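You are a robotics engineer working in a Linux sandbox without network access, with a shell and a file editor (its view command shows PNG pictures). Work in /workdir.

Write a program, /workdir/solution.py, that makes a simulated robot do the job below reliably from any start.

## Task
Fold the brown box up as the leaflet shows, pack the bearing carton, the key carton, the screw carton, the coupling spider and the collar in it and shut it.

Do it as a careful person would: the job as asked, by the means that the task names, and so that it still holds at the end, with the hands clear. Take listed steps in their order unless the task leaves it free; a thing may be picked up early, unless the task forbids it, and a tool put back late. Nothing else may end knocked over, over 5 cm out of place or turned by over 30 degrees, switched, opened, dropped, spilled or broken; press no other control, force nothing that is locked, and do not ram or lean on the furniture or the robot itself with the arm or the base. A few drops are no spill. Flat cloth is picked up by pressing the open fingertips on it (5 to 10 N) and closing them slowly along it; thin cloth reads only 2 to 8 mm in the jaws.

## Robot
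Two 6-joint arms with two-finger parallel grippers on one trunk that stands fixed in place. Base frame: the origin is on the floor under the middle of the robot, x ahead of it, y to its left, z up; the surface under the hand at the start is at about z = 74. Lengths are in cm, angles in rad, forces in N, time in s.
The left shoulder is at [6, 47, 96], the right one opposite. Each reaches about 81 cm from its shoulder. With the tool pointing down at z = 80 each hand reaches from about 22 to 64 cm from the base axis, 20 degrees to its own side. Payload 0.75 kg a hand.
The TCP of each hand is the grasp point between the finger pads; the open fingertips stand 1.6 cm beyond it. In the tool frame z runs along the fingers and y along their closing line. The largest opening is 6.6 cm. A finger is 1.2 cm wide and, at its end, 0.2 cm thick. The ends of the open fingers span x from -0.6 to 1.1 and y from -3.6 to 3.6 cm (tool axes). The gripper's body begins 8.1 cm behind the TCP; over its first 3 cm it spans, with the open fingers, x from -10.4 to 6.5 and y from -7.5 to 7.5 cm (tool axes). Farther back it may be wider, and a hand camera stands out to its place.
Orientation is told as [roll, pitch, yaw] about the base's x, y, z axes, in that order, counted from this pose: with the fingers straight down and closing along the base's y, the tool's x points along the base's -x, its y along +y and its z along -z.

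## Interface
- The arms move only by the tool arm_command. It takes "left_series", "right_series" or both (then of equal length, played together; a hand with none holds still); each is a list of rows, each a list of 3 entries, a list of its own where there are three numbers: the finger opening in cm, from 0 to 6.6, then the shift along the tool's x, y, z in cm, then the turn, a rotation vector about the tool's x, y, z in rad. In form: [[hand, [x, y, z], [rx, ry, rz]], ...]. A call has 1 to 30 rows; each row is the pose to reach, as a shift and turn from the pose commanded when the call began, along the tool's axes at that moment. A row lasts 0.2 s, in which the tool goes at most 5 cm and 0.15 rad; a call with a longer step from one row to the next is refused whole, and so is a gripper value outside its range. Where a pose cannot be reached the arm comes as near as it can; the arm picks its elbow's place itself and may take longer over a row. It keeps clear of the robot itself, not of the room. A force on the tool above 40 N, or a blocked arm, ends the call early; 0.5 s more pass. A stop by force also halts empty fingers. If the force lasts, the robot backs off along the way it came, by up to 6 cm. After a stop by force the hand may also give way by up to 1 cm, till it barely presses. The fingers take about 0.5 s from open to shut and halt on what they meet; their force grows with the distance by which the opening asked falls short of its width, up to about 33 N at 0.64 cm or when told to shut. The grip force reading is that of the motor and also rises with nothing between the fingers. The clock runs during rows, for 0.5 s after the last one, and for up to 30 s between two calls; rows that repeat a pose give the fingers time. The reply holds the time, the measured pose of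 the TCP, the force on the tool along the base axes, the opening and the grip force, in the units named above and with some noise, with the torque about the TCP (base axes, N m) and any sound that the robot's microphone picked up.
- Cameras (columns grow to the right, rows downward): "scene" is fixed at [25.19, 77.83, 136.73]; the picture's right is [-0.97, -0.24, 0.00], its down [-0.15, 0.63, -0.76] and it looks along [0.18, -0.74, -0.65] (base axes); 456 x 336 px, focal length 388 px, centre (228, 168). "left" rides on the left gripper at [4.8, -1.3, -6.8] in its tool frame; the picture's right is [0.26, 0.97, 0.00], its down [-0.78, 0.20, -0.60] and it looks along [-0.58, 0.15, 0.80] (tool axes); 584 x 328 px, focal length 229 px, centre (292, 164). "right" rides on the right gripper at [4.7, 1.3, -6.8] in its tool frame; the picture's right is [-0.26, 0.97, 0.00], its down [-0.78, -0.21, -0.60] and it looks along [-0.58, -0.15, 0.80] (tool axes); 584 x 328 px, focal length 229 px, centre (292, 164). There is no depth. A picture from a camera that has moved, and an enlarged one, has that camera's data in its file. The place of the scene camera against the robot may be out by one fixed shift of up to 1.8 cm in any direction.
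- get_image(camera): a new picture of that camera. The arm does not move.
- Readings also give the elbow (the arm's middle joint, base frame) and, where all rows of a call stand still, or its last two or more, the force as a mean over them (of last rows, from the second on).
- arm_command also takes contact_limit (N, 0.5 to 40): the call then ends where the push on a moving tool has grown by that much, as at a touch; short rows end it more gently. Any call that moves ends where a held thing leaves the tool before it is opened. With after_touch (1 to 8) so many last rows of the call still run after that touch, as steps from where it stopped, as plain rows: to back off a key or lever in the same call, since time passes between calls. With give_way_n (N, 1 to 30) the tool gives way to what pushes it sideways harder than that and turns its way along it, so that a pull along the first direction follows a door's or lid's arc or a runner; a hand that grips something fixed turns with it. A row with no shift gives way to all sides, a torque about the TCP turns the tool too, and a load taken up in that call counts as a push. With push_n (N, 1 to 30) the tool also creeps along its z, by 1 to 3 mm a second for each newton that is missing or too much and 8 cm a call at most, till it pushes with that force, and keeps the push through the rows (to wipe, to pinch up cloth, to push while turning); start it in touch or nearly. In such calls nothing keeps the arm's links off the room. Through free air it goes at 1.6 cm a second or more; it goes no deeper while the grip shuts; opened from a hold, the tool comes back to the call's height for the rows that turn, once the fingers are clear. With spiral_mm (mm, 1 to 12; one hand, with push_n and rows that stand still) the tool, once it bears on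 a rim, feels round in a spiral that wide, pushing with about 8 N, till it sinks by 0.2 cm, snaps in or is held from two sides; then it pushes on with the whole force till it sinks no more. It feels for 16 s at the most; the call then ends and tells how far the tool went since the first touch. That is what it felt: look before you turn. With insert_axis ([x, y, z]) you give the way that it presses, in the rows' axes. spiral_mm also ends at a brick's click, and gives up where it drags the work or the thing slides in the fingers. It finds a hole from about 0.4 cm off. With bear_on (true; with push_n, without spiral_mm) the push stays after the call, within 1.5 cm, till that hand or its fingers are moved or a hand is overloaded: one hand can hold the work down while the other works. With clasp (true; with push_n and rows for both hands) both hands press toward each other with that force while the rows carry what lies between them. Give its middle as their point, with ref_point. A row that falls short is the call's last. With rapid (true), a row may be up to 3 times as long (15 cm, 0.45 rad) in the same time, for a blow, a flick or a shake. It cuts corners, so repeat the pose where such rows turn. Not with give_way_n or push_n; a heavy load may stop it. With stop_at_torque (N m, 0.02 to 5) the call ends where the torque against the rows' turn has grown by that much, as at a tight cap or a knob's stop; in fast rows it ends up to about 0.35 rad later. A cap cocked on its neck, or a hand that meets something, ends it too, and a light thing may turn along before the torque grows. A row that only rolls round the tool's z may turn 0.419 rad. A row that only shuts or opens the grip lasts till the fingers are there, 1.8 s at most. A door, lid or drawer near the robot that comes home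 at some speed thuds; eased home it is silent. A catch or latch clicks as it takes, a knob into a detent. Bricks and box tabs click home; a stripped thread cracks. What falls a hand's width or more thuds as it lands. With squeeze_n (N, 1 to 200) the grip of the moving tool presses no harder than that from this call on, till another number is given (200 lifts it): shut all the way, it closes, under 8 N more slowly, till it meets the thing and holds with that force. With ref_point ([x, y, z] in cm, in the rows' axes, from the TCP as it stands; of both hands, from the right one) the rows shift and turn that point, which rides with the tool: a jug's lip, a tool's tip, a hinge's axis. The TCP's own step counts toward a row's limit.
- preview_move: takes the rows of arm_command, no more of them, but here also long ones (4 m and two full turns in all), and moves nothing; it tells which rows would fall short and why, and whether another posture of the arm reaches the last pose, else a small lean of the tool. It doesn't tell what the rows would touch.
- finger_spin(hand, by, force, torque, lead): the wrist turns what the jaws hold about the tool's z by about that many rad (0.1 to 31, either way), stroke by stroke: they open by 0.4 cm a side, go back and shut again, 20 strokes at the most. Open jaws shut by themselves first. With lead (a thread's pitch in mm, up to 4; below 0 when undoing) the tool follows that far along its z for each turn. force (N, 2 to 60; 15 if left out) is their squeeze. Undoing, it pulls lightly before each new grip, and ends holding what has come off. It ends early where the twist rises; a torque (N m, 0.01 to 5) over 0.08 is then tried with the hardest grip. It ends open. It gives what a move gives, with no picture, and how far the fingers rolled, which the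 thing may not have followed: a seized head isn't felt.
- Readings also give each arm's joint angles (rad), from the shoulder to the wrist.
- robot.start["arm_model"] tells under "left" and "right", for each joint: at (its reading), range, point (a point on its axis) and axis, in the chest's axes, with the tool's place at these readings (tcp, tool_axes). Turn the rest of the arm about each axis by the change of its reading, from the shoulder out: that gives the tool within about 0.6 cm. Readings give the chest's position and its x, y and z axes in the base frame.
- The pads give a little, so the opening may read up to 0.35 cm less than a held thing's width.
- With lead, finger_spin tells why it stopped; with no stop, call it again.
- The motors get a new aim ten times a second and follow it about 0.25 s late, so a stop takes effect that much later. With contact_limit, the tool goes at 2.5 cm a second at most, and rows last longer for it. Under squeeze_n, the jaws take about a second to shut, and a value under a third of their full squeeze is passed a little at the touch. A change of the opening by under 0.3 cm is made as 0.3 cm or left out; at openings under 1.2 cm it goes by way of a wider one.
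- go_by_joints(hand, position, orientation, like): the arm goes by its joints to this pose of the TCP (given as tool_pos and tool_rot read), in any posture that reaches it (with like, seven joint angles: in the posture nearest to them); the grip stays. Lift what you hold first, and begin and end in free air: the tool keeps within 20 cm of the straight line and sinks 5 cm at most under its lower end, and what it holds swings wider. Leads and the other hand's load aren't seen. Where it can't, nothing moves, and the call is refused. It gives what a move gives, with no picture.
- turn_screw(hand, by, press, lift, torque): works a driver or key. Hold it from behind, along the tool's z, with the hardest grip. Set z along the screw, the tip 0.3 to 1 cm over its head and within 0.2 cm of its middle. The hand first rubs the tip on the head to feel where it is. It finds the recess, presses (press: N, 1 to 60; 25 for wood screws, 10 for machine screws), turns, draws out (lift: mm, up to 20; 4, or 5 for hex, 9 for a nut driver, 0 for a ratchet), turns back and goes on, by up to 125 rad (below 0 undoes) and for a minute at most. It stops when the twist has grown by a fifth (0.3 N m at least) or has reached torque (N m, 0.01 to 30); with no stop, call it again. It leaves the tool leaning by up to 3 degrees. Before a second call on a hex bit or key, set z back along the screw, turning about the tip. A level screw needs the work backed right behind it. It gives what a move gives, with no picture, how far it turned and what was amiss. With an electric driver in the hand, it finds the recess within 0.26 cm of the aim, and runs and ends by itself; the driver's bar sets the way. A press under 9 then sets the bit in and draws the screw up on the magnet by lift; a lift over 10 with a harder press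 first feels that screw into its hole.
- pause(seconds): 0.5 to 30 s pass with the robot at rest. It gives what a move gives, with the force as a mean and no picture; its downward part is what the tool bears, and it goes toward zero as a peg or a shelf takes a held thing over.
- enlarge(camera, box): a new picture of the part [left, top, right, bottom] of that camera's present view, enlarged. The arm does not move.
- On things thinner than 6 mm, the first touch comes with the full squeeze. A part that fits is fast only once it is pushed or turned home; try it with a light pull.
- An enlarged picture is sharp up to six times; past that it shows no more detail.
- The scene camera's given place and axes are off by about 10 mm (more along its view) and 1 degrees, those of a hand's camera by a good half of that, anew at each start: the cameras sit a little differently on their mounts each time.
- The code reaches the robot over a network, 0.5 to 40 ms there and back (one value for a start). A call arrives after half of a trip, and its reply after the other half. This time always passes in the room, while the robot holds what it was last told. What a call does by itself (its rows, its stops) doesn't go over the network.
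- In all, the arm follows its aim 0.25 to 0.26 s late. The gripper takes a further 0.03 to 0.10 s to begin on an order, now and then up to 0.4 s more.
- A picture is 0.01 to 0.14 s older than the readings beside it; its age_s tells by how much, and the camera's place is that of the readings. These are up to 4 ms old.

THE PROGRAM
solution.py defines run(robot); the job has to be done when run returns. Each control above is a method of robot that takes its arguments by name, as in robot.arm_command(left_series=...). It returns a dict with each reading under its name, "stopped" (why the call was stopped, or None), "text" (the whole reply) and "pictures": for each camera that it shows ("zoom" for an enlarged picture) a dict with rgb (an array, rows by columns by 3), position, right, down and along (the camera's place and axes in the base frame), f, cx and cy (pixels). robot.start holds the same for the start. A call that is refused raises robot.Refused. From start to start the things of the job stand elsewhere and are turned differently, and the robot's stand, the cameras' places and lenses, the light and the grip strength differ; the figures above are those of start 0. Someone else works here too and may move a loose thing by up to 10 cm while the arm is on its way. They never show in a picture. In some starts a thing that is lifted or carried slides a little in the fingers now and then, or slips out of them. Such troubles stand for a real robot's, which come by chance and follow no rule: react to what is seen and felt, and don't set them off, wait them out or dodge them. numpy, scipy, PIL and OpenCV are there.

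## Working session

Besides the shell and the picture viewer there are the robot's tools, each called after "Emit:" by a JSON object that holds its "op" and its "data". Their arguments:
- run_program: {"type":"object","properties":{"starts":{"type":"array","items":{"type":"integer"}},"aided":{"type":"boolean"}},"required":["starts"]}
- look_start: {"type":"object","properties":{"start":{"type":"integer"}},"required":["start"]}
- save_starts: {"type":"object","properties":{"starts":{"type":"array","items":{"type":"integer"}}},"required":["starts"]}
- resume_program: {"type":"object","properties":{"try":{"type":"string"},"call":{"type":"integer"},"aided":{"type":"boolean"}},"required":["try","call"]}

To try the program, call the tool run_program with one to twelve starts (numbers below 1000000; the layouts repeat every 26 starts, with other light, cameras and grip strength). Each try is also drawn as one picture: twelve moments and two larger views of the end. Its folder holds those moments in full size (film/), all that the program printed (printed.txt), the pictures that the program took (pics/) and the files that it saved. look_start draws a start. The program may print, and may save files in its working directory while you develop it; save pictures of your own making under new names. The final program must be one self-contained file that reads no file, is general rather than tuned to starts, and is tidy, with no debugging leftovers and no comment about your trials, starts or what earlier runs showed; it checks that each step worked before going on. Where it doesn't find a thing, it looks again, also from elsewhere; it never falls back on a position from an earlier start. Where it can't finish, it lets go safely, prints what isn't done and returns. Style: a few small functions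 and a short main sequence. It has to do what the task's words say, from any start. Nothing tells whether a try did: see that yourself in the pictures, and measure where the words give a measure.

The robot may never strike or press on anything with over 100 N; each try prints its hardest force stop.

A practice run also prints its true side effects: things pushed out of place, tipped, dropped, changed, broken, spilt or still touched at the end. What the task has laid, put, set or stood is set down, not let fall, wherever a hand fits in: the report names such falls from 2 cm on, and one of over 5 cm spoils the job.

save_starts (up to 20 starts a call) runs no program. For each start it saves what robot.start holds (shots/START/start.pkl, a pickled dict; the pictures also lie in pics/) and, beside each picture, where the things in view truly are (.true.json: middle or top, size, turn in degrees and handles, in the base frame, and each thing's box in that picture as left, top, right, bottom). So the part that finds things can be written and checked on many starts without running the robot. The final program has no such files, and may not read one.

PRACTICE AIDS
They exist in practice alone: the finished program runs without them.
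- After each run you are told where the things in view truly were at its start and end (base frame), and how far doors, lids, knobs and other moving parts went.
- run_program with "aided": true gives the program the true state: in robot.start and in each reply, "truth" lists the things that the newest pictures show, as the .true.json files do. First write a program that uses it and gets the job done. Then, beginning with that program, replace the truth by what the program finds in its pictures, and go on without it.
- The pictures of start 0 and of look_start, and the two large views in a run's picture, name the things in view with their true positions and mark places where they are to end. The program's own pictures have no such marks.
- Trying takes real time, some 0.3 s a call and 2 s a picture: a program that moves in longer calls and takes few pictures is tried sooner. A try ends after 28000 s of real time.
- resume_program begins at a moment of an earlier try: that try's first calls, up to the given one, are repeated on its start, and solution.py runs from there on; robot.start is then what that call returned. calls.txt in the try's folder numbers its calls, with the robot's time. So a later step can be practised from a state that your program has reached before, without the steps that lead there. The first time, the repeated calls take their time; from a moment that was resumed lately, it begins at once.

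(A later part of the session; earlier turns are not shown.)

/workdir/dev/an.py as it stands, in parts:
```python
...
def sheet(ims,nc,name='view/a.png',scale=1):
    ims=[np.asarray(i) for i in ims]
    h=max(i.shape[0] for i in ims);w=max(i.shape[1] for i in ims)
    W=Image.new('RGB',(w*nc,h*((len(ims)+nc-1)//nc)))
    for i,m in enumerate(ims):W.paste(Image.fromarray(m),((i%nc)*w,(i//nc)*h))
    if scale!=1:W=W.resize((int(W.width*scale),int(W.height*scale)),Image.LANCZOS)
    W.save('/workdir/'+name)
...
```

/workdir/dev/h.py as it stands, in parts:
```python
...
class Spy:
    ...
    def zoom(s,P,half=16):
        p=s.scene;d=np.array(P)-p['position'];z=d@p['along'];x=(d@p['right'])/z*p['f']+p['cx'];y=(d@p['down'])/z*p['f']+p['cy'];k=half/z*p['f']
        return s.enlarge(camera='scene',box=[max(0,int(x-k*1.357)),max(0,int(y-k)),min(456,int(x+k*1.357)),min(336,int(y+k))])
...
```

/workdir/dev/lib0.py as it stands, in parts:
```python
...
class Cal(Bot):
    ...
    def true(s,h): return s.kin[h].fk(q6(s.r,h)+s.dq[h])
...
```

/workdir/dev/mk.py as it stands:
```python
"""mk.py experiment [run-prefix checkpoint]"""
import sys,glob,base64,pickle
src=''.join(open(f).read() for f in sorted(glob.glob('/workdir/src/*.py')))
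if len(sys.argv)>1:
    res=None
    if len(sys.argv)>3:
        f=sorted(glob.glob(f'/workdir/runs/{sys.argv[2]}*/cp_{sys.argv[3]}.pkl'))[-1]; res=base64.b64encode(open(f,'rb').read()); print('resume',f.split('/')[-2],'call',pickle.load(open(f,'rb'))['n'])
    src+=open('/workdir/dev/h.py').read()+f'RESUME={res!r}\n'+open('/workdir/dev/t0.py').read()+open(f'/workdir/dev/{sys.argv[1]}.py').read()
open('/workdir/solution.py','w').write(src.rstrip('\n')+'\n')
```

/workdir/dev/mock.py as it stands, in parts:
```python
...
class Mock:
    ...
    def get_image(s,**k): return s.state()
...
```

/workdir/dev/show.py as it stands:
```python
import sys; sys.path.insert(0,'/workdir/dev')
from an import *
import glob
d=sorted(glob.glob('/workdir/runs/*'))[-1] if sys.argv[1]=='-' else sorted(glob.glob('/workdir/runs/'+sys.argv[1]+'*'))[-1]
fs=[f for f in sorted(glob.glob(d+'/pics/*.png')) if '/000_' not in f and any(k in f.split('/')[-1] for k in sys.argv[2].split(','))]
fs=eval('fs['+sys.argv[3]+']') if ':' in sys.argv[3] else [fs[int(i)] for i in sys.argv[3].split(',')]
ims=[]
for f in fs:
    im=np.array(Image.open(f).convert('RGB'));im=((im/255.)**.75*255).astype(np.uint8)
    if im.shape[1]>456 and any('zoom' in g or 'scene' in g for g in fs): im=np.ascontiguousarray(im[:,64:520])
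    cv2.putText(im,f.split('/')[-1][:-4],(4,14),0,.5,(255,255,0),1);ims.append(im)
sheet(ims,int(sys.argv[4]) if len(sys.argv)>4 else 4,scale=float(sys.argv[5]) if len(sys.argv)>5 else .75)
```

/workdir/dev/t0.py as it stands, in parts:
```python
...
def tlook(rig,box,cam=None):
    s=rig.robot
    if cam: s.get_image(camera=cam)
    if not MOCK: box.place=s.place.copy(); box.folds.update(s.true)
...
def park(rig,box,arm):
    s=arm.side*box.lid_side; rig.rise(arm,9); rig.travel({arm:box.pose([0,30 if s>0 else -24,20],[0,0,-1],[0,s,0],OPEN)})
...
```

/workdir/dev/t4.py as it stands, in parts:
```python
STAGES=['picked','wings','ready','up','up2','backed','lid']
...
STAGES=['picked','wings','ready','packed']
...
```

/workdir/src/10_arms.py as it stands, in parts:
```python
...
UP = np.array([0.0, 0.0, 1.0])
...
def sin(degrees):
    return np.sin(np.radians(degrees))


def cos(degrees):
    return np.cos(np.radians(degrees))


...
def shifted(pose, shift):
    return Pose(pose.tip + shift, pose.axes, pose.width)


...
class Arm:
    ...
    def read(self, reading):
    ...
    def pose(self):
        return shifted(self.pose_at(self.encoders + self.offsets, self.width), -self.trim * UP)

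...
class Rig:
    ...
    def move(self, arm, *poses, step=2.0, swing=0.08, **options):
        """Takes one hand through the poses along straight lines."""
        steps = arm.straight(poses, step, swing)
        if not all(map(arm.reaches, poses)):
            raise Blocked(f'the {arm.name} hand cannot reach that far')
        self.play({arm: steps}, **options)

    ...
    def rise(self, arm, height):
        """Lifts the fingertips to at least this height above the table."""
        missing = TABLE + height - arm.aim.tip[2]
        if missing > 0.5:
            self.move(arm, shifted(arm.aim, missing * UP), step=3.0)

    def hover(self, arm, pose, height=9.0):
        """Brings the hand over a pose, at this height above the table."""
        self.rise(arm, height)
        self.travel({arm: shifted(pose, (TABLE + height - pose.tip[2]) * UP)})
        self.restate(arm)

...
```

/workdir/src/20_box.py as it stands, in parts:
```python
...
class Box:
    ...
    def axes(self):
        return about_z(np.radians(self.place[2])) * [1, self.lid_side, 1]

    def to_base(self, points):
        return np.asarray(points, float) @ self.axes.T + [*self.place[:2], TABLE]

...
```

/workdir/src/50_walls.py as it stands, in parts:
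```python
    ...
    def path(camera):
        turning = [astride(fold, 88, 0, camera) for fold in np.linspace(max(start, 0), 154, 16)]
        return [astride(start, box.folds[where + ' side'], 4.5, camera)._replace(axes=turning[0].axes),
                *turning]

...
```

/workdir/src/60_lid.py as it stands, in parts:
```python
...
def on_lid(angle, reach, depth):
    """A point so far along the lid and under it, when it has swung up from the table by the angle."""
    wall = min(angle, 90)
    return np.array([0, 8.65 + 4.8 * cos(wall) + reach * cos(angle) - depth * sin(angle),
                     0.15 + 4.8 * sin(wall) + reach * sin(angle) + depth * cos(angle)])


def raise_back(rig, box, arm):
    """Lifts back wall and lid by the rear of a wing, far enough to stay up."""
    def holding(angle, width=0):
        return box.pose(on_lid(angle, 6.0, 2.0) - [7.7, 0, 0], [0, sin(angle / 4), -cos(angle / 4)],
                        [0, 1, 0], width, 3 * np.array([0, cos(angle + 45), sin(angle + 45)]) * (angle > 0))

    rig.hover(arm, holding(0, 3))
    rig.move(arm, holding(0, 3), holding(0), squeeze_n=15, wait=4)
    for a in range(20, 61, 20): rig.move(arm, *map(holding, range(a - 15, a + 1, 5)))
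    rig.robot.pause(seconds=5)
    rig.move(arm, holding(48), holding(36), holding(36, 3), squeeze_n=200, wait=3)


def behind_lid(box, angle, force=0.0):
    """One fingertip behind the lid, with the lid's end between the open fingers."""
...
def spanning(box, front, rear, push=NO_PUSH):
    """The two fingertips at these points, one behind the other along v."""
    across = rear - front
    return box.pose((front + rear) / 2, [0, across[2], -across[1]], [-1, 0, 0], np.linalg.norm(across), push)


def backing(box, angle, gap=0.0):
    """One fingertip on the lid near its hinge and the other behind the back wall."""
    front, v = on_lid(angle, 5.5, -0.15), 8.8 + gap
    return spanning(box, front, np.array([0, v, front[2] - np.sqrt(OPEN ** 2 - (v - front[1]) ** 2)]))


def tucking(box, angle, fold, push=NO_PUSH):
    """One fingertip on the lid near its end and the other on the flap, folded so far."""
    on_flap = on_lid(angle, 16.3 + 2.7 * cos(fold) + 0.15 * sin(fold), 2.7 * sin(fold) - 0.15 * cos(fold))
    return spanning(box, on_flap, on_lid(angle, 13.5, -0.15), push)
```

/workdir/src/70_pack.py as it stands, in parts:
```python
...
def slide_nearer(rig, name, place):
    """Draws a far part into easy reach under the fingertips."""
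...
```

```bash
cd /workdir; ./o "" 150 | tail -n 75; python dev/show.py - left,right,zoom : 4 .8
```

```text
487 drag r e[0.5 -0.6 -0.3] F[-2 -6 16] w6.61 g0 @34.4 -7.8 -3.2
496 drag r e[0.3 -0.5 -0.2] F[-2 -6 16] w6.61 g0 @34.0 -7.3 -2.1
CHECKPOINT ready 498
collar (57.5, -25.2, -1.0) (0.0, 'right')
503 put_in r e[0.0 -0.0 -0.1] F[1 1 3] w5.99 g0 
504 put_in r e[0.0 -0.0 -0.1] F[1 1 2] w5.99 g0 
505 put_in r e[-0.1 -0.1 -0.3] F[3 1 4] w3.98 g12 
   pitch 0 0 held 3.98
510 put_in r e[0.1 -0.1 -0.2] F[-0 -0 1] w3.98 g12 
511 put_in r e[0.1 -0.1 -0.2] F[-0 -0 1] w4.76 g0 
   -> [ 5.   -2.83  1.1 ] 178.0 0
bearing carton (59.6, 17.3, -93.0) (8.0, 'left')
520 put_in l e[0.1 0.1 -0.1] F[2 -0 2] w6.58 g0 
521 put_in l e[0.0 0.1 -0.1] F[2 -1 2] w6.58 g0 
522 put_in l e[-0.1 0.2 -0.4] F[5 -4 5] w5.18 g12 
   pitch 8 8 held 5.18
526 put_in l e[-0.2 -0.0 -0.1] F[2 -5 4] w5.18 g13 
527 put_in l e[-0.2 -0.0 -0.2] F[4 -8 6] w5.99 g0 
   -> [-2.42  3.52  1.2 ] -2.0 0
coupling spider (59.1, -12.1, 162.0) (12.0, 'right')
536 put_in r e[-0.0 -0.1 -0.2] F[0 1 2] w6.16 g0 
537 put_in r e[-0.2 -0.2 -0.5] F[-7 -6 2] w6.16 g0 
538 put_in r e[-0.1 -0.1 -0.5] F[4 4 3] w4.34 g12 
   pitch 12 12 held 4.34
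543 put_in r e[0.0 0.1 0.1] F[-1 2 2] w4.34 g12 
544 put_in r e[0.1 -0.0 -0.1] F[0 -1 2] w5.15 g0 
   -> [-4.9  -2.87  1.1 ] -32.0 0
key carton (54.5, 9.2, -106.0) None
552 slide_nearer l e[-0.1 -0.0 -0.1] F[2 -2 2] w0.00 g20 
553 slide_nearer l e[-0.1 0.0 -0.2] F[-5 4 20] w0.00 g19 
554 slide_nearer l e[-0.2 -0.0 -0.2] F[8 -7 13] w0.00 g19 
key carton (49.1, 14.6, -106.0) (0.0, 'left')
562 put_in l e[-0.1 -0.1 -0.1] F[1 -1 2] w5.57 g0 
563 put_in l e[-0.0 -0.1 -0.0] F[1 -0 2] w5.57 g0 
564 put_in l e[-0.1 0.0 -0.2] F[-1 -0 3] w3.53 g12 
   pitch 0 16 held 3.53
568 put_in l e[-0.4 -0.4 0.3] F[-6 9 6] w3.53 g14 
569 put_in l e[-0.5 -0.3 0.1] F[-2 2 6] w4.31 g0 
   -> [ 0.36 -4.59  1.2 ] -92.0 0
screw carton (57.0, -0.6, 59.0) None
578 slide_nearer r e[-0.1 -0.1 -0.2] F[1 1 2] w0.00 g19 
579 slide_nearer r e[-0.1 -0.0 -0.2] F[3 2 20] w0.00 g18 
580 slide_nearer r e[-0.3 0.2 -0.1] F[6 7 11] w0.00 g18 
screw carton (49.3, -14.8, 60.0) (0.0, 'right')
589 put_in r e[0.0 -0.1 -0.1] F[1 0 2] w5.99 g0 
590 put_in r e[-0.1 -0.1 -0.1] F[-0 -2 2] w5.99 g0 
591 put_in r e[-0.2 -0.2 -0.4] F[-5 -5 0] w3.95 g15 
   pitch 0 0 held 3.95
595 put_in r e[-0.1 -0.0 -0.2] F[-0 -0 2] w3.95 g14 
596 put_in r e[-0.2 -0.1 -0.2] F[-0 -2 2] w4.73 g0 
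   -> [3.26 4.01 1.3 ] 89.0 0
CHECKPOINT packed 602
```

View /workdir/view/a.png

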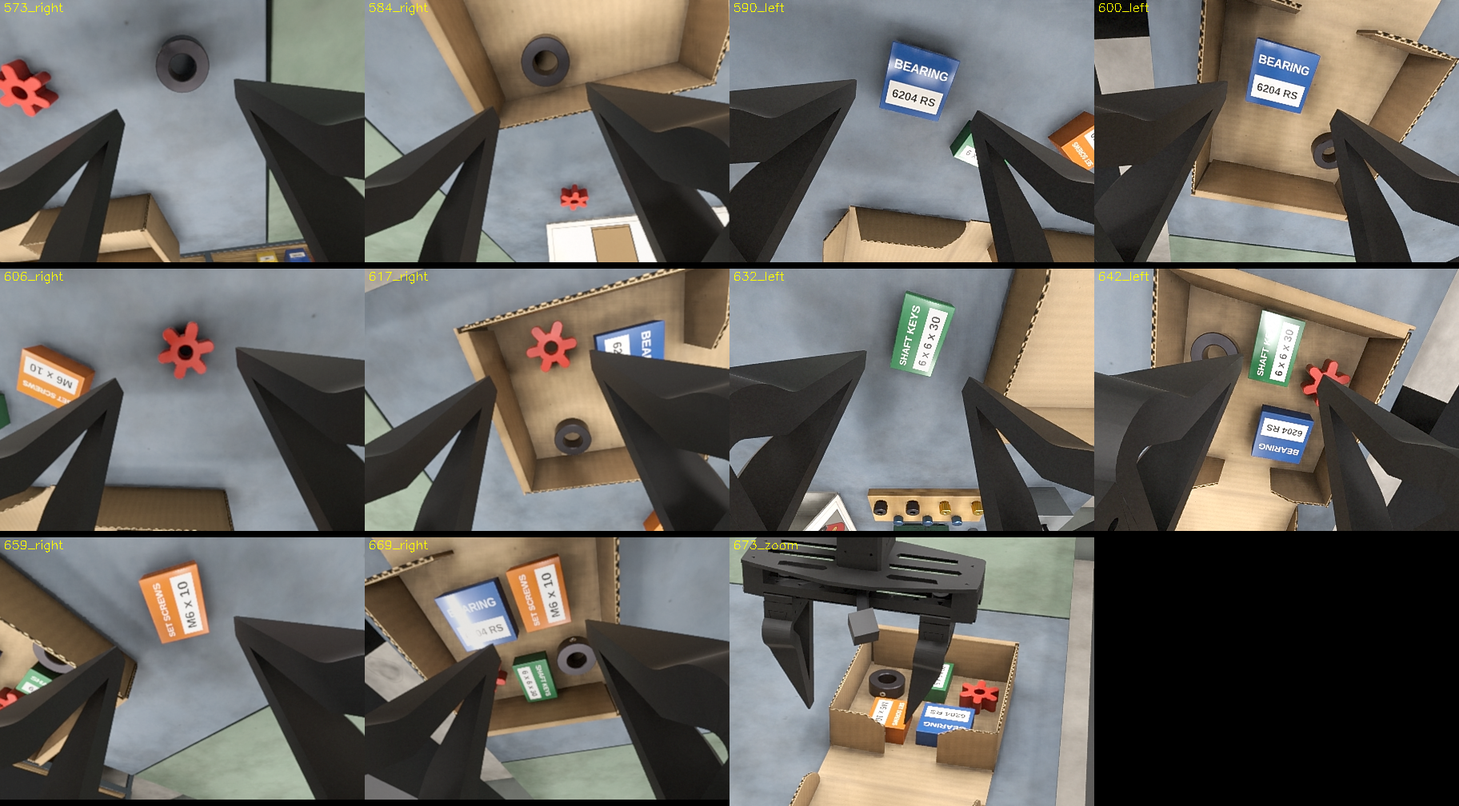

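```bash
cd /workdir
python - <<'E'
import re
s=open('src/60_lid.py').read()
s=s.replace("[0, sin(angle / 4), -cos(angle / 4)]","[0, sin(angle / 3), -cos(angle / 3)]")
s=s.replace("""    for a in range(20, 61, 20): rig.move(arm, *map(holding, range(a - 15, a + 1, 5)))
""","""    rig.move(arm, *map(holding, range(5, 71, 5)))
""").replace("holding(48), holding(36), holding(36, 3)","holding(55), holding(40), holding(40, 3)")
s=s.replace("2.7 * cos(fold)","3.0 * cos(fold)").replace("2.7 * sin(fold)","3.0 * sin(fold)")
open('src/60_lid.py','w').write(s)
E
cat >> dev/t4.py <<'E'
STAGES+=['up','backed','lid']
def s_up(rig,box,back,front):
    tlook(rig,box,'scene')
    g=box.pose([-8.15,-3.5,3.3],[0,sin(32),-cos(32)],[0,1,0],2.4)
    rig.hover(front,g); rig.move(front,g,g._replace(width=0),wait=4); rig.move(front,g._replace(width=0,push=-6*UP))
    raise_back(rig,box,back); rig.rise(back,18)
def s_backed(rig,box,back,front):
    spy=rig.robot
    p=behind_lid(box,16); q=shifted(p,box.axes@[0,7,2])
    rig.hover(back,q,20); tlook(rig,box,'left'); rig.move(back,q,p)
    for a in range(20,101,20): rig.move(back,behind_lid(box,a-10+6*(a==20)),behind_lid(box,a),step=1)
    g=front.aim._replace(width=2.4); rig.move(front,shifted(g,0),wait=3); rig.move(front,shifted(g,-4*g.axes[:,2]),shifted(g,box.axes@[0,-18,6]))
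    for a in range(110,141,10): rig.move(back,behind_lid(box,a),step=1)
    for r in(12,8,4,0): rig.move(back,spanning(box,on_lid(145,r+6.5,-.8),on_lid(145,r,-.15)),step=1)
    tlook(rig,box,'right')
    rig.move(back,backing(box,148,1.2),step=1)
    rig.move(back,backing(box,152,.2),step=1)
def s_lid(rig,box,back,front):
    spy=rig.robot
    rig.hover(front,tucking(box,158,50),18); tlook(rig,box,'right'); print(spy.fresh)
    for a,f,F_ in((158,50,0),(158,65,0),(158,80,3),(158,95,6),(158,110,9),(160,120,10),(164,120,10),(168,115,10),(171,110,10)):
        rig.move(front,tucking(box,a,f,np.array([0,F_,0])),step=.6)
        if a==160: tlook(rig,box,None) if MOCK else spy.get_image(camera='right')
    tlook(rig,box,'right')
    P=lambda a,f: spanning(box,on_lid(a,19.5,-.6),on_lid(a,13.5,-.15),-f*UP)
    rig.move(front,P(172,0),step=.6)
    for a in(175,178,180): rig.move(front,P(a,8),step=.6)
    rig.move(back,shifted(back.aim,box.axes@[0,2,2])); park(rig,box,back)
    spy.pause(seconds=5); print(spy.true)
    rig.rise(front,14); 
    for i in range(4): spy.pause(seconds=15); tlook(rig,box,'scene'); print({k:spy.true[k] for k in ('lid','back wall','flap') if k in spy.fresh})
    park(rig,box,back); park(rig,box,front); spy.zoom(box.to_base([0,0,4]),16); print(spy.true)
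E
python dev/mk.py t4 068 packed; python dev/mock.py 17 | grep "^call\|FAIL\|Error"
```

```text
resume 068_start17 call 602
call 606 ['s_up', 'trial'] platform 0.5 hands 99.0 q5 0.26 body z 6.3 q2 0.36
call 607 ['s_up', 'trial'] platform 0.5 hands 99.0 q5 0.26 body z 6.3 q2 0.36
call 611 ['raise_back', 's_up'] platform 3.4 hands 0.0 q5 0.82 body z 11.9 q2 0.87
call 613 ['raise_back', 's_up'] platform 4.6 hands 1.5 q5 1.28 body z 16.5 q2 0.77
call 625 ['s_backed', 'trial'] platform 0.5 hands 99.0 q5 0.26 body z 6.3 q2 0.36
```

Emit:
{"op": "resume_program", "data": {"try": "068_start17", "call": 602, "aided": true}}

```text
start 17: the program ran to its end; ended at 1236 s after 5 calls; force stops 0; side effects: spares box left side is still touched; picture: runs/069_start17/film.png
truly, at the start (base frame, cm): brown box middle [34.8, 2.0, 74.1], turned 2.0 degrees; bearing carton middle [59.6, 17.3, 74.9], turned -93.0 degrees; brown box inside top [34.8, 2.2, 74.3], turned 2.0 degrees; key carton middle [54.4, 9.2, 74.9], turned -106.0 degrees; screw carton middle [57.0, -0.6, 75.0], turned 59.0 degrees; coupling spider middle [59.1, -12.1, 74.8], turned 162.0 degrees; collar middle [57.5, -25.2, 74.8], turned -1.0 degrees; brown box inner wall middle [35.5, -14.5, 74.1], turned to 0.0 degrees (shut 90.0, open 0.0); brown box wall top middle [35.4, -11.8, 74.1], turned to -0.0 degrees (shut 90.0, open 0.0); brown box front wall middle [35.2, -9.0, 74.1], turned to -0.0 degrees (shut 90.0, open 0.0); brown box left front ear middle [24.7, -9.7, 74.1], turned to -0.0 degrees (shut 90.0, open 0.0); brown box lid middle [33.8, 23.6, 74.1], turned to 0.0 degrees (shut 90.0, open 0.0); brown box back wall middle [34.3, 13.1, 74.1], turned to -0.0 degrees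 (shut 90.0, open 0.0); brown box right front ear middle [45.8, -8.7, 74.1], turned to -0.0 degrees (shut 90.0, open 0.0); brown box right lid wing middle [43.4, 24.4, 74.1], turned to 0.0 degrees (shut 90.0, open 0.0); brown box right back ear middle [44.8, 13.5, 74.1], turned to 0.0 degrees (shut 90.0, open 0.0)
truly, at the end (base frame, cm): brown box middle [34.0, -7.4, 74.1], turned -2.0 degrees; bearing carton middle [31.5, -3.9, 75.2], turned -2.0 degrees; brown box inside top [34.0, -7.2, 74.3], turned -2.0 degrees; key carton middle [34.0, -11.9, 75.2], turned -92.0 degrees; screw carton middle [37.3, -3.6, 75.3], turned 88.0 degrees; coupling spider middle [28.8, -10.1, 75.1], turned -32.0 degrees; collar middle [39.1, -10.5, 75.1], turned 178.0 degrees; brown box left front ear middle [28.4, -15.5, 76.6], turned to 89.6 degrees (shut 90.0, open 0.0); brown box left side middle [25.8, -7.1, 76.6], turned to 89.3 degrees (shut 90.0, open 0.0); brown box wall top middle [33.7, -15.7, 79.0], turned to 90.0 degrees (shut 90.0, open 0.0); brown box inner wall middle [33.7, -15.3, 76.6], turned to 89.2 degrees (shut 90.0, open 0.0); brown box front wall middle [33.7, -16.1, 76.6], turned to 89.4 degrees (shut 90.0, open 0.0); brown box right front ear middle [38.9, -15.9, 76.6], turned to 89.6 degrees (shut 90.0, open 0.0); brown box left back ear middle [28.8, 1.2, 76.6], turned to 87.8 degrees (shut 90.0, open 0.0); brown box right side middle [42.1, -7.7, 76.6], turned to 89.5 degrees (shut 90.0, open 0.0); brown box back wall middle [34.4, 3.7, 74.1], turned to 0.0 degrees (shut 90.0, open 0.0)
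truly, parts that move: brown box inner wall turns from 90 (shut) to 0 (open) degrees: 0 at the start, 0 to 89.2 on the way, 89.2 at the end; brown box wall top turns from 90 (shut) to 0 (open) degrees: -0 at the start, -0 to 90.1 on the way, 90 at the end; brown box front wall turns from 90 (shut) to 0 (open) degrees: -0 at the start, -0 to 89.4 on the way, 89.4 at the end; brown box left front ear turns from 90 (shut) to 0 (open) degrees: -0 at the start, -0 to 89.6 on the way, 89.6 at the end; brown box lid turns from 90 (shut) to 0 (open) degrees: 0 at the start, -0.1 to 0 on the way, -0 at the end; brown box back wall turns from 90 (shut) to 0 (open) degrees: -0 at the start, -0 to 0.1 on the way, 0 at the end; brown box right front ear turns from 90 (shut) to 0 (open) degrees: -0 at the start, -0 to 89.6 on the way, 89.6 at the end; brown box right lid wing turns from 90 (shut) to 0 (open) degrees: 0 at the start, 0 to 90.5 on the way, 90.5 at the end
```

```bash
cd /workdir; ./o "" 150 | tail -n 75; python dev/show.py - left,right,zoom : 3 1
```

```text
606 s_up r e[0.2 -0.1 -0.0] F[-1 -3 6] w0.20 g25 
607 s_up r e[0.1 -0.1 -0.0] F[-1 -2 4] w0.20 g25  right hand out of reach, approached as far as the arm can: row 2 (row 2: the arm would meet the robo
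FAILED a pose was out of reach ['run', 'trial', 's_up', 'move', 'play']
```

View /workdir/view/a.png

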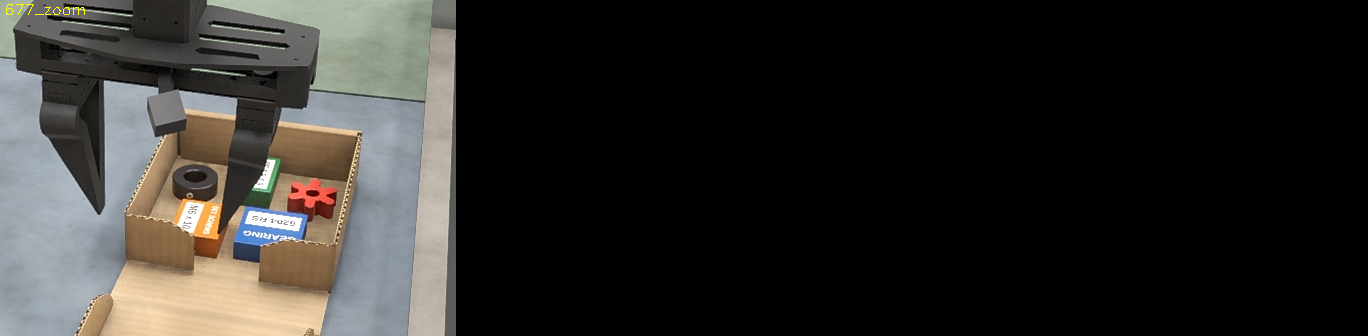

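```bash
cd /workdir; sed -i 's/g=box.pose(\[-8.15,-3.5,3.3\],\[0,sin(32),-cos(32)\]/g=box.pose([8.15,-3.5,3.3],[0,sin(32),-cos(32)]/' dev/t4.py; python dev/mk.py t4 068 packed; python dev/mock.py 17 | grep "^call\|FAIL\|Error"
```

```text
resume 068_start17 call 602
```

Emit:
{"op": "resume_program", "data": {"try": "068_start17", "call": 602, "aided": true}}

```text
start 17: the program ran to its end; ended at 1404 s after 70 calls; force stops 0; side effects: none; picture: runs/070_start17/film.png
truly, at the start (base frame, cm): brown box middle [34.8, 2.0, 74.1], turned 2.0 degrees; bearing carton middle [59.6, 17.3, 74.9], turned -93.0 degrees; brown box inside top [34.8, 2.2, 74.3], turned 2.0 degrees; key carton middle [54.4, 9.2, 74.9], turned -106.0 degrees; screw carton middle [57.0, -0.6, 75.0], turned 59.0 degrees; coupling spider middle [59.1, -12.1, 74.8], turned 162.0 degrees; collar middle [57.5, -25.2, 74.8], turned -1.0 degrees; brown box inner wall middle [35.5, -14.5, 74.1], turned to 0.0 degrees (shut 90.0, open 0.0); brown box wall top middle [35.4, -11.8, 74.1], turned to -0.0 degrees (shut 90.0, open 0.0); brown box front wall middle [35.2, -9.0, 74.1], turned to -0.0 degrees (shut 90.0, open 0.0); brown box left front ear middle [24.7, -9.7, 74.1], turned to -0.0 degrees (shut 90.0, open 0.0); brown box lid middle [33.8, 23.6, 74.1], turned to 0.0 degrees (shut 90.0, open 0.0); brown box back wall middle [34.3, 13.1, 74.1], turned to -0.0 degrees (shut 90.0, open 0.0); brown box right front ear middle [45.8, -8.7, 74.1], turned to -0.0 degrees (shut 90.0, open 0.0); brown box right lid wing middle [43.4, 24.4, 74.1], turned to 0.0 degrees (shut 90.0, open 0.0); brown box right back ear middle [44.8, 13.5, 74.1], turned to 0.0 degrees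 (shut 90.0, open 0.0)
truly, at the end (base frame, cm): brown box middle [33.7, -6.7, 74.1], turned -3.0 degrees; bearing carton middle [31.2, -3.1, 75.2], turned -3.0 degrees; brown box inside top [33.7, -6.5, 74.3], turned -3.0 degrees; key carton middle [33.7, -11.3, 75.2], turned -92.0 degrees; screw carton middle [37.1, -3.0, 75.3], turned 88.0 degrees; collar middle [38.6, -10.0, 75.1], turned 177.0 degrees; brown box wall top middle [33.3, -15.1, 79.0], turned to 89.9 degrees (shut 90.0, open 0.0); yellow hex key middle [30.5, 41.5, 80.0], turned -90.0 degrees; brown box front wall middle [33.3, -15.4, 76.6], turned to 89.4 degrees (shut 90.0, open 0.0); brown box inner wall middle [33.3, -14.7, 76.6], turned to 89.3 degrees (shut 90.0, open 0.0); brown box lid flap middle [33.3, -14.2, 76.4], turned to 85.0 degrees (shut 90.0, open 0.0); small drill bush middle [39.8, 41.0, 75.7], turned -90.0 degrees; key block middle [30.5, 41.5, 76.1], turned -90.0 degrees; brown box back wall middle [34.1, 2.0, 76.6], turned to 87.5 degrees (shut 90.0, open 0.0); small drill bush middle [44.9, 41.0, 75.7], turned -90.0 degrees; brown box right back ear middle [39.6, 1.4, 76.5], turned to 89.4 degrees (shut 90.0, open 0.0)
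truly, parts that move: brown box inner wall turns from 90 (shut) to 0 (open) degrees: 0 at the start, 0 to 89.3 on the way, 89.3 at the end; brown box wall top turns from 90 (shut) to 0 (open) degrees: -0 at the start, -0 to 90 on the way, 89.9 at the end; brown box front wall turns from 90 (shut) to 0 (open) degrees: -0 at the start, -0 to 89.4 on the way, 89.4 at the end; brown box left front ear turns from 90 (shut) to 0 (open) degrees: -0 at the start, -0 to 89.6 on the way, 89.6 at the end; brown box lid turns from 90 (shut) to 0 (open) degrees: 0 at the start, -2.4 to 94.7 on the way, 94.6 at the end; brown box back wall turns from 90 (shut) to 0 (open) degrees: -0 at the start, -0 to 90.5 on the way, 87.5 at the end; brown box right front ear turns from 90 (shut) to 0 (open) degrees: -0 at the start, -0 to 89.6 on the way, 89.6 at the end; brown box right lid wing turns from 90 (shut) to 0 (open) degrees: 0 at the start, 0 to 90.5 on the way, 89.7 at the end
```

```bash
cd /workdir; ./o "" 150 | tail -n 75; python dev/show.py - left,right,zoom : 3 1
```

```text
606 s_up r e[0.0 -0.1 -0.0] F[0 -0 5] w0.20 g25 
607 s_up r e[0.0 -0.1 -0.1] F[-0 -2 9] w0.20 g25 
610 raise_back l e[-0.2 -0.2 -0.0] F[0 -2 6] w0.22 g15 
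611 raise_back l e[-0.3 0.1 0.1] F[-6 14 -0] w0.22 g14 bw=67 fs=92 @33.7 -7.5 -1.6 tilt2
613 raise_back l e[0.1 -0.1 0.2] F[4 -7 -1] w3.02 g0 lid=-2 bw=23 nwg=90
CHECKPOINT up 614
619 s_backed l e[0.1 0.1 0.0] F[-5 3 3] w6.61 g0 flap=71
620 s_backed l e[0.3 0.1 0.0] F[-1 0 -4] w6.61 g0 flap=63
621 s_backed l e[0.1 0.1 -0.0] F[-1 1 -4] w6.61 g0 lid=1
622 s_backed l e[0.0 0.2 -0.1] F[-2 2 -4] w6.61 g0 lid=4
623 s_backed l e[-0.0 0.3 -0.2] F[-5 6 -1] w6.61 g0 lid=8
624 s_backed l e[0.1 0.3 -0.3] F[-5 8 -2] w6.61 g0 
625 s_backed r e[-0.3 -0.3 -0.8] F[3 1 -1] w2.38 g0 
626 s_backed r e[0.1 -0.0 0.1] F[5 1 -2] w2.38 g0 bw=90
627 s_backed l e[0.2 0.2 -0.2] F[-5 7 -0] w6.61 g0 lid=19
628 s_backed l e[0.1 0.3 -0.3] F[-5 8 -1] w6.61 g0 lid=29
629 s_backed l e[0.1 0.2 -0.3] F[-5 8 0] w6.58 g0 lid=40
630 s_backed l e[0.1 0.2 -0.2] F[-6 10 1] w6.58 g0 lid=50
631 s_backed l e[-0.1 0.1 -0.3] F[6 -9 -1] w6.58 g0 lid=56
632 s_backed l e[-0.1 0.0 -0.0] F[6 -7 -1] w6.58 g0 
633 s_backed l e[-0.0 -0.1 0.2] F[5 -6 -0] w6.58 g0 lid=53
634 s_backed l e[0.0 -0.1 0.2] F[5 -6 -2] w6.61 g0 lid=50
636 s_backed l e[0.2 0.0 0.2] F[-3 5 3] w6.61 g0 lid=55
637 s_backed l e[-0.1 -0.2 0.2] F[0 -0 4] w6.61 g0 lid=59
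CHECKPOINT backed 637
{'flap', 'far wing', 'near wing', 'back wall', 'near side', 'floor', 'far side', 'far back ear', 'lid', 'near back ear'}
642 s_lid r e[0.1 -0.0 0.1] F[0 0 3] w5.38 g0 lid=68
643 s_lid r e[-0.0 0.1 0.1] F[3 5 -2] w5.07 g0 
644 s_lid r e[0.0 0.4 0.3] F[3 4 -1] w4.79 g0 lid=71 bw=88 flap=74
645 s_lid r e[0.1 0.6 0.5] F[5 2 -1] w4.12 g0 lid=73 bw=85 flap=89
646 s_lid r e[0.1 0.9 0.9] F[-0 -1 2] w3.56 g1 flap=102 @33.7 -7.0 -2.3
647 s_lid r e[0.1 0.8 0.8] F[1 -1 4] w3.08 g1 flap=112
649 s_lid r e[0.1 0.8 0.8] F[1 -2 5] w3.08 g1 lid=77
650 s_lid r e[0.1 0.8 0.8] F[1 -1 4] w3.44 g2 lid=80 flap=108
651 s_lid r e[0.1 0.9 0.8] F[1 -0 3] w3.44 g2 lid=82 flap=106
653 s_lid r e[-0.0 0.2 0.2] F[-5 -5 2] w5.88 g0 lid=84 flap=91
654 s_lid r e[-0.3 -0.2 -0.6] F[4 6 -1] w5.88 g1 lid=90 bw=87 flap=89
655 s_lid r e[-0.4 -0.3 -0.9] F[3 6 -2] w5.88 g0 lid=94 flap=86
656 s_lid r e[-0.3 -0.3 -0.6] F[2 4 2] w6.10 g0 @33.7 -6.7 -2.6
657 s_lid l e[0.0 -0.0 -0.2] F[4 -5 -3] w6.61 g0 
{'inner wall': 89.3, 'wall top': 89.9, 'front wall': 89.4, 'near front ear': 89.6, 'lid': 94.6, 'back wall': 87.5, 'far front ear': 89.6, 'far wing': 
{'lid': 94.6, 'flap': 85.0}
{'lid': 94.6, 'flap': 85.0}
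{'lid': 94.6, 'flap': 85.0}
{'lid': 94.6, 'flap': 85.0}
{'inner wall': 89.3, 'wall top': 89.9, 'front wall': 89.4, 'near front ear': 89.6, 'lid': 94.6, 'back wall': 87.5, 'far front ear': 89.6, 'far wing': 
CHECKPOINT lid 672
```

View /workdir/view/a.png

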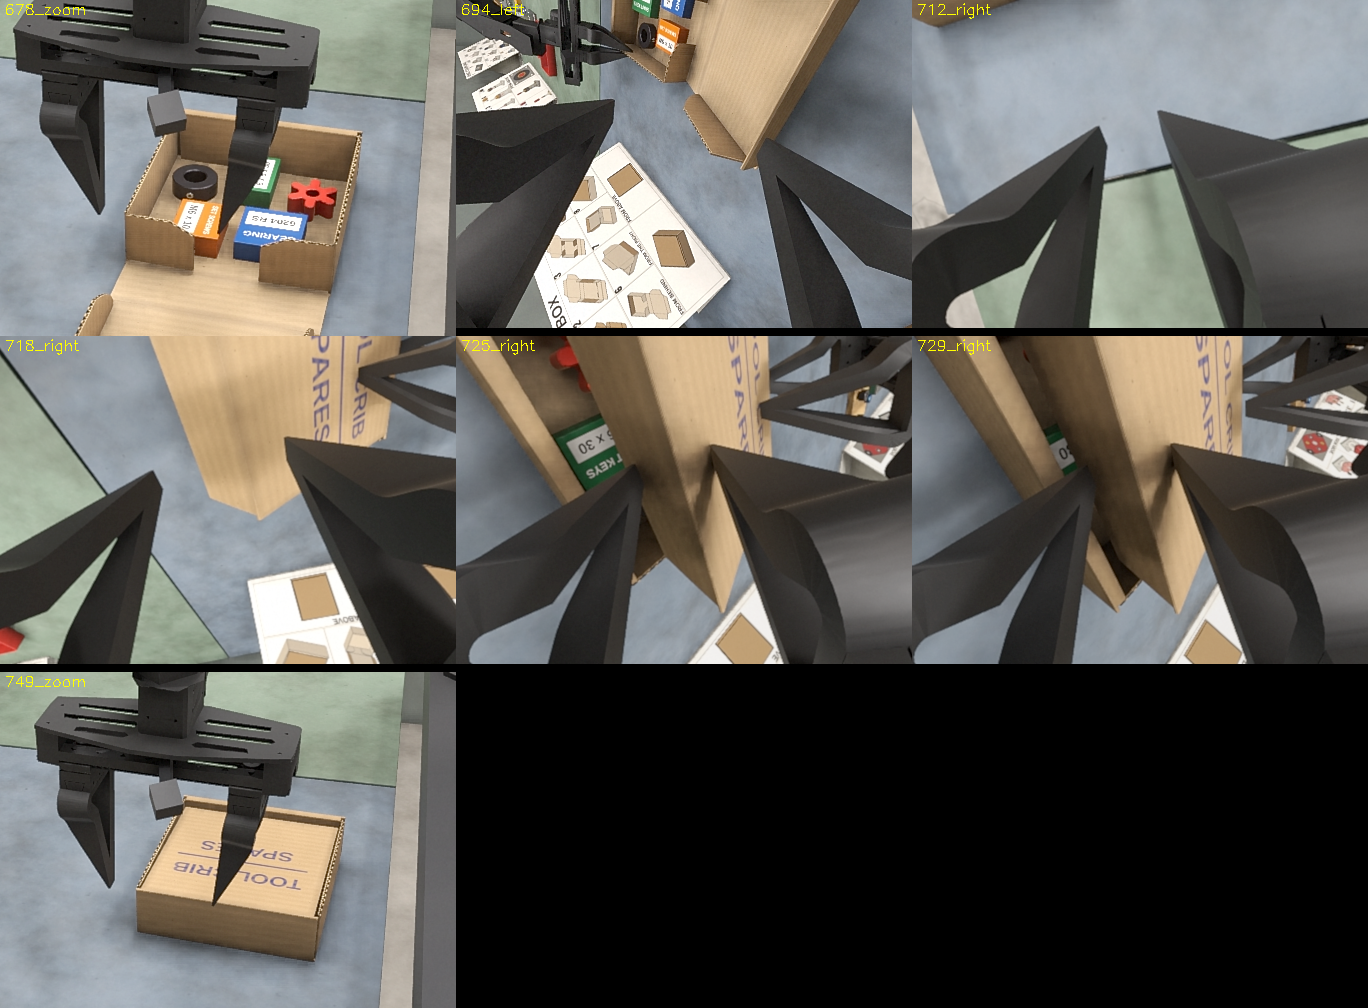

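```bash
cd /workdir
cat /tmp/b.py; ls runs/006_start17 runs/006_start17/pics | head -40; cat dev/geo.py; python - <<'E'
import sys; sys.path.insert(0,'dev')
from an import *
sheet([Image.open(f'shots/{n}/pics/000_scene.png').convert('RGB') for n in range(26)],6,scale=.55)
E
```

```text
import sys; sys.path.insert(0,'/workdir/dev')
from an import *
res=pickle.load(open('/tmp/res.pkl','rb'))
def cam(kin,r,h,dq,mt):
    p=r['pictures'][h];q=q6(r,h);a,A=kin.fk(q);b,B=kin.fk(q+dq)
    Rm=rv(mt[3:]);o=dict(p)
    for k in('right','down','along'):o[k]=B@Rm@A.T@p[k]
    o['position']=b+B@(A.T@(p['position']-a)+mt[:3]);return o,b-a
for s in res:
  st,_=pickle.load(open(f'runs/006_start{s}/log.pkl','rb'))
  for h in('left','right'):
    kin=Kin(st['arm_model'][h]);D=[d for d in res[s] if d[0]==h and d[3]>.56]
    for mode in(0,1):
      def f(x,rep=False):
        out=[]
        for j,(k,r,_,sc,sd,(W,e,m),cmd) in enumerate(D):
            dq=x[:6]+(x[12+6*j:18+6*j] if mode else 0)
            o,d=cam(kin,r,h,dq,x[6:12]);out.append(((proj(o,W[::6])[0]-e[::6])*m[::6]).sum(1))
        if rep:return np.array([np.sqrt((o**2).mean()) for o in out])
        return np.concatenate(out+[x[:6]/.1,x[6:9]/.3,x[9:12]/.01,x[12:]/.01])
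      S=least_squares(f,np.zeros(12+mode*6*len(D)),loss='soft_l1');x=S.x
      print(s,h,mode,np.degrees(x[:6]),x[6:9],np.degrees(x[9:12]),f(x,True))
      if mode and s==17: print(np.degrees(x[12:].reshape(-1,6)))
runs/006_start17:
calls.txt
film
film.png
log.pkl
pics
printed.txt
solution.py

runs/006_start17/pics:
000_left.json
000_left.png
000_right.json
000_right.png
000_scene.json
000_scene.png
002_scene.json
002_scene.png
004_left.json
004_left.png
007_left.json
007_left.png
009_left.json
009_left.png
011_left.json
011_left.png
012_scene.json
012_scene.png
014_left.json
014_left.png
017_left.json
017_left.png
019_left.json
019_left.png
022_left.json
022_left.png
023_scene.json
023_scene.png
025_left.json
025_left.png
"""offline geometry: gripper, box, renderer"""
import numpy as np, cv2
from scipy.spatial import ConvexHull, cKDTree
from scipy.spatial.transform import Rotation as Rot
from PIL import Image
def rv(v): return Rot.from_rotvec(v).as_matrix()
def cub(x0,x1,y0,y1,z0,z1): return np.array([[x,y,z] for x in(x0,x1) for y in(y0,y1) for z in(z0,z1)],float)
def gripper(w):
    """convex parts in the tool frame (TCP origin)"""
    P=[]
    for s in(1,-1):
        f=[]
        for z,x0,x1,y0,y1 in((1.6,-.1,.8,0,.15),(-3.4,-2.2,1.7,.35,2.3),(-4.9,-2.7,2.7,.45,2.6),(-5.6,-2.4,2.4,.5,2.6)):
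            f+=[[x,s*(w/2+y),z] for x in(x0,x1) for y in(y0,y1)]
        P.append(np.array(f))
    for s in(1,-1): P.append(cub(-1.9,1.9,s*(w/2+.6),s*(w/2+2.6),-8.1,-5.6))
    P+=[cub(-3,3,-7.5,7.5,-10.6,-8.1),cub(3,6.5,-2.3,2.3,-9.9,-7.2),cub(-11.2,-3,-2.3,2.3,-13.6,-9.2),cub(-3.7,2.5,-2.5,2.5,-21,-10.6)]
    return P
def faces(P):
    H=ConvexHull(P);return [P[s] for s in H.simplices]
def cloud(parts,d=.5):
    o=[]
    for P in parts:
        for t in faces(P):
            n=max(1,int(max(np.linalg.norm(t-np.roll(t,1,0),axis=1))/d))
            a,b=np.meshgrid(np.arange(n+1),np.arange(n+1));k=a+b<=n
            o.append(t[0]+a[k,None]/n*(t[1]-t[0])+b[k,None]/n*(t[2]-t[0]))
    o=np.vstack(o);return o[np.unique(np.round(o/(d*.6)),axis=0,return_index=True)[1]]
def mir(p): return [(-u,v) for u,v in p[::-1]]
def sym(p): return p+mir(p)
FE=[(8.54,-8.32),(8.54,-14.13),(11.8,-14.13),(12.8,-12.13),(12.8,-8.32)];BE=[(12.8,8.32),(12.8,11.88),(11.8,13.85),(8.55,13.85),(8.55,8.32)]
SD=[(8.15,-8.32),(13,-8.32),(13,8.32),(8.15,8.32)];WG=[(7.7,14.08),(8.6,14.3),(9.25,14.7),(10.18,15.66),(10.97,16.9),(11.8,18.47),(11.8,27.55),(7.7,29.1)]
PAN={'floor':(None,0,0,sym([(8.15,-8.65),(8.15,8.65)])),'rs':('floor',(8.15,0),(0,-1),SD),'ls':('floor',(-8.15,0),(0,1),mir(SD)),
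'rfe':('rs',(0,-8.32),(-1,0),FE),'lfe':('ls',(0,-8.32),(-1,0),mir(FE)),'rbe':('rs',(0,8.32),(1,0),BE),'lbe':('ls',(0,8.32),(1,0),mir(BE)),
'fw':('floor',(0,-8.65),(-1,0),sym([(8.3,-13.46),(8.3,-8.65)])),'wt':('fw',(0,-13.46),(-1,0),sym([(7.93,-14.12),(7.93,-13.46)])),'iw':('wt',(0,-14.12),(-1,0),sym([(7.56,-18.5),(7.93,-14.12)])),
'bw':('floor',(0,8.65),(1,0),sym([(8.18,8.65),(8.18,13.45)])),'lid':('bw',(0,13.45),(1,0),sym([(7.7,13.45),(7.7,29.75)])),'flap':('lid',(0,29.75),(1,0),sym([(7.3,29.75),(6.1,33.72)])),
'rw':('lid',(7.7,0),(0,-1),WG),'lw':('lid',(-7.7,0),(0,1),mir(WG))}
def frames(ang):
    T={}
    for n,(par,pv,ax,poly) in PAN.items():
        if par is None:T[n]=(np.eye(3),np.array([0,0,.15]));continue
        R,t=T[par];Q=rv(np.array([*ax,0.])*np.radians(ang.get(n,0)));p=np.array([*pv,0.]);T[n]=(R@Q,t+R@(p-Q@p))
    return T
def boxparts(ang):
    T=frames(ang);return {n:np.array([[u,v,z] for u,v in PAN[n][3] for z in(-.15,.15)])@T[n][0].T+T[n][1] for n in PAN}
def render(items,az,el,c,scale=11,size=(440,360)):
    az,el=np.radians([az,el]);d=np.array([np.cos(az)*np.cos(el),np.sin(az)*np.cos(el),np.sin(el)]);r=np.array([-np.sin(az),np.cos(az),0]);up=np.cross(d,r)
    W,H=size;im=np.full((H,W,3),235,np.uint8);Z=np.full((H,W),-1e9);ID=np.zeros((H,W));L=np.array([.3,.5,.8])
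    for k,(P,col) in enumerate(items):
        Hh=ConvexHull(P)
        for s,e in zip(Hh.simplices,Hh.equations):
            n=e[:3]
            if n@d<=1e-3:continue
            t=P[s]-c;x=np.c_[t@r*scale+W/2,H/2-t@up*scale];m=np.zeros((H,W),np.uint8);cv2.fillConvexPoly(m,np.round(x*16).astype(np.int32),1,shift=4)
            yy,xx=np.nonzero(m);z=(n@t[0]-(xx-W/2)/scale*(n@r)-(H/2-yy)/scale*(n@up))/(n@d);z=np.clip(z,(t@d).min(),(t@d).max());g=z>Z[yy,xx]
            Z[yy[g],xx[g]]=z[g];im[yy[g],xx[g]]=np.clip(np.array(col)*(.7+.2*(n@L)+.15*(n@d)),0,255);ID[yy[g],xx[g]]=k+1
    e=(ID!=np.roll(ID,1,0))|(ID!=np.roll(ID,1,1));im[e]=im[e]//2
    return im
```

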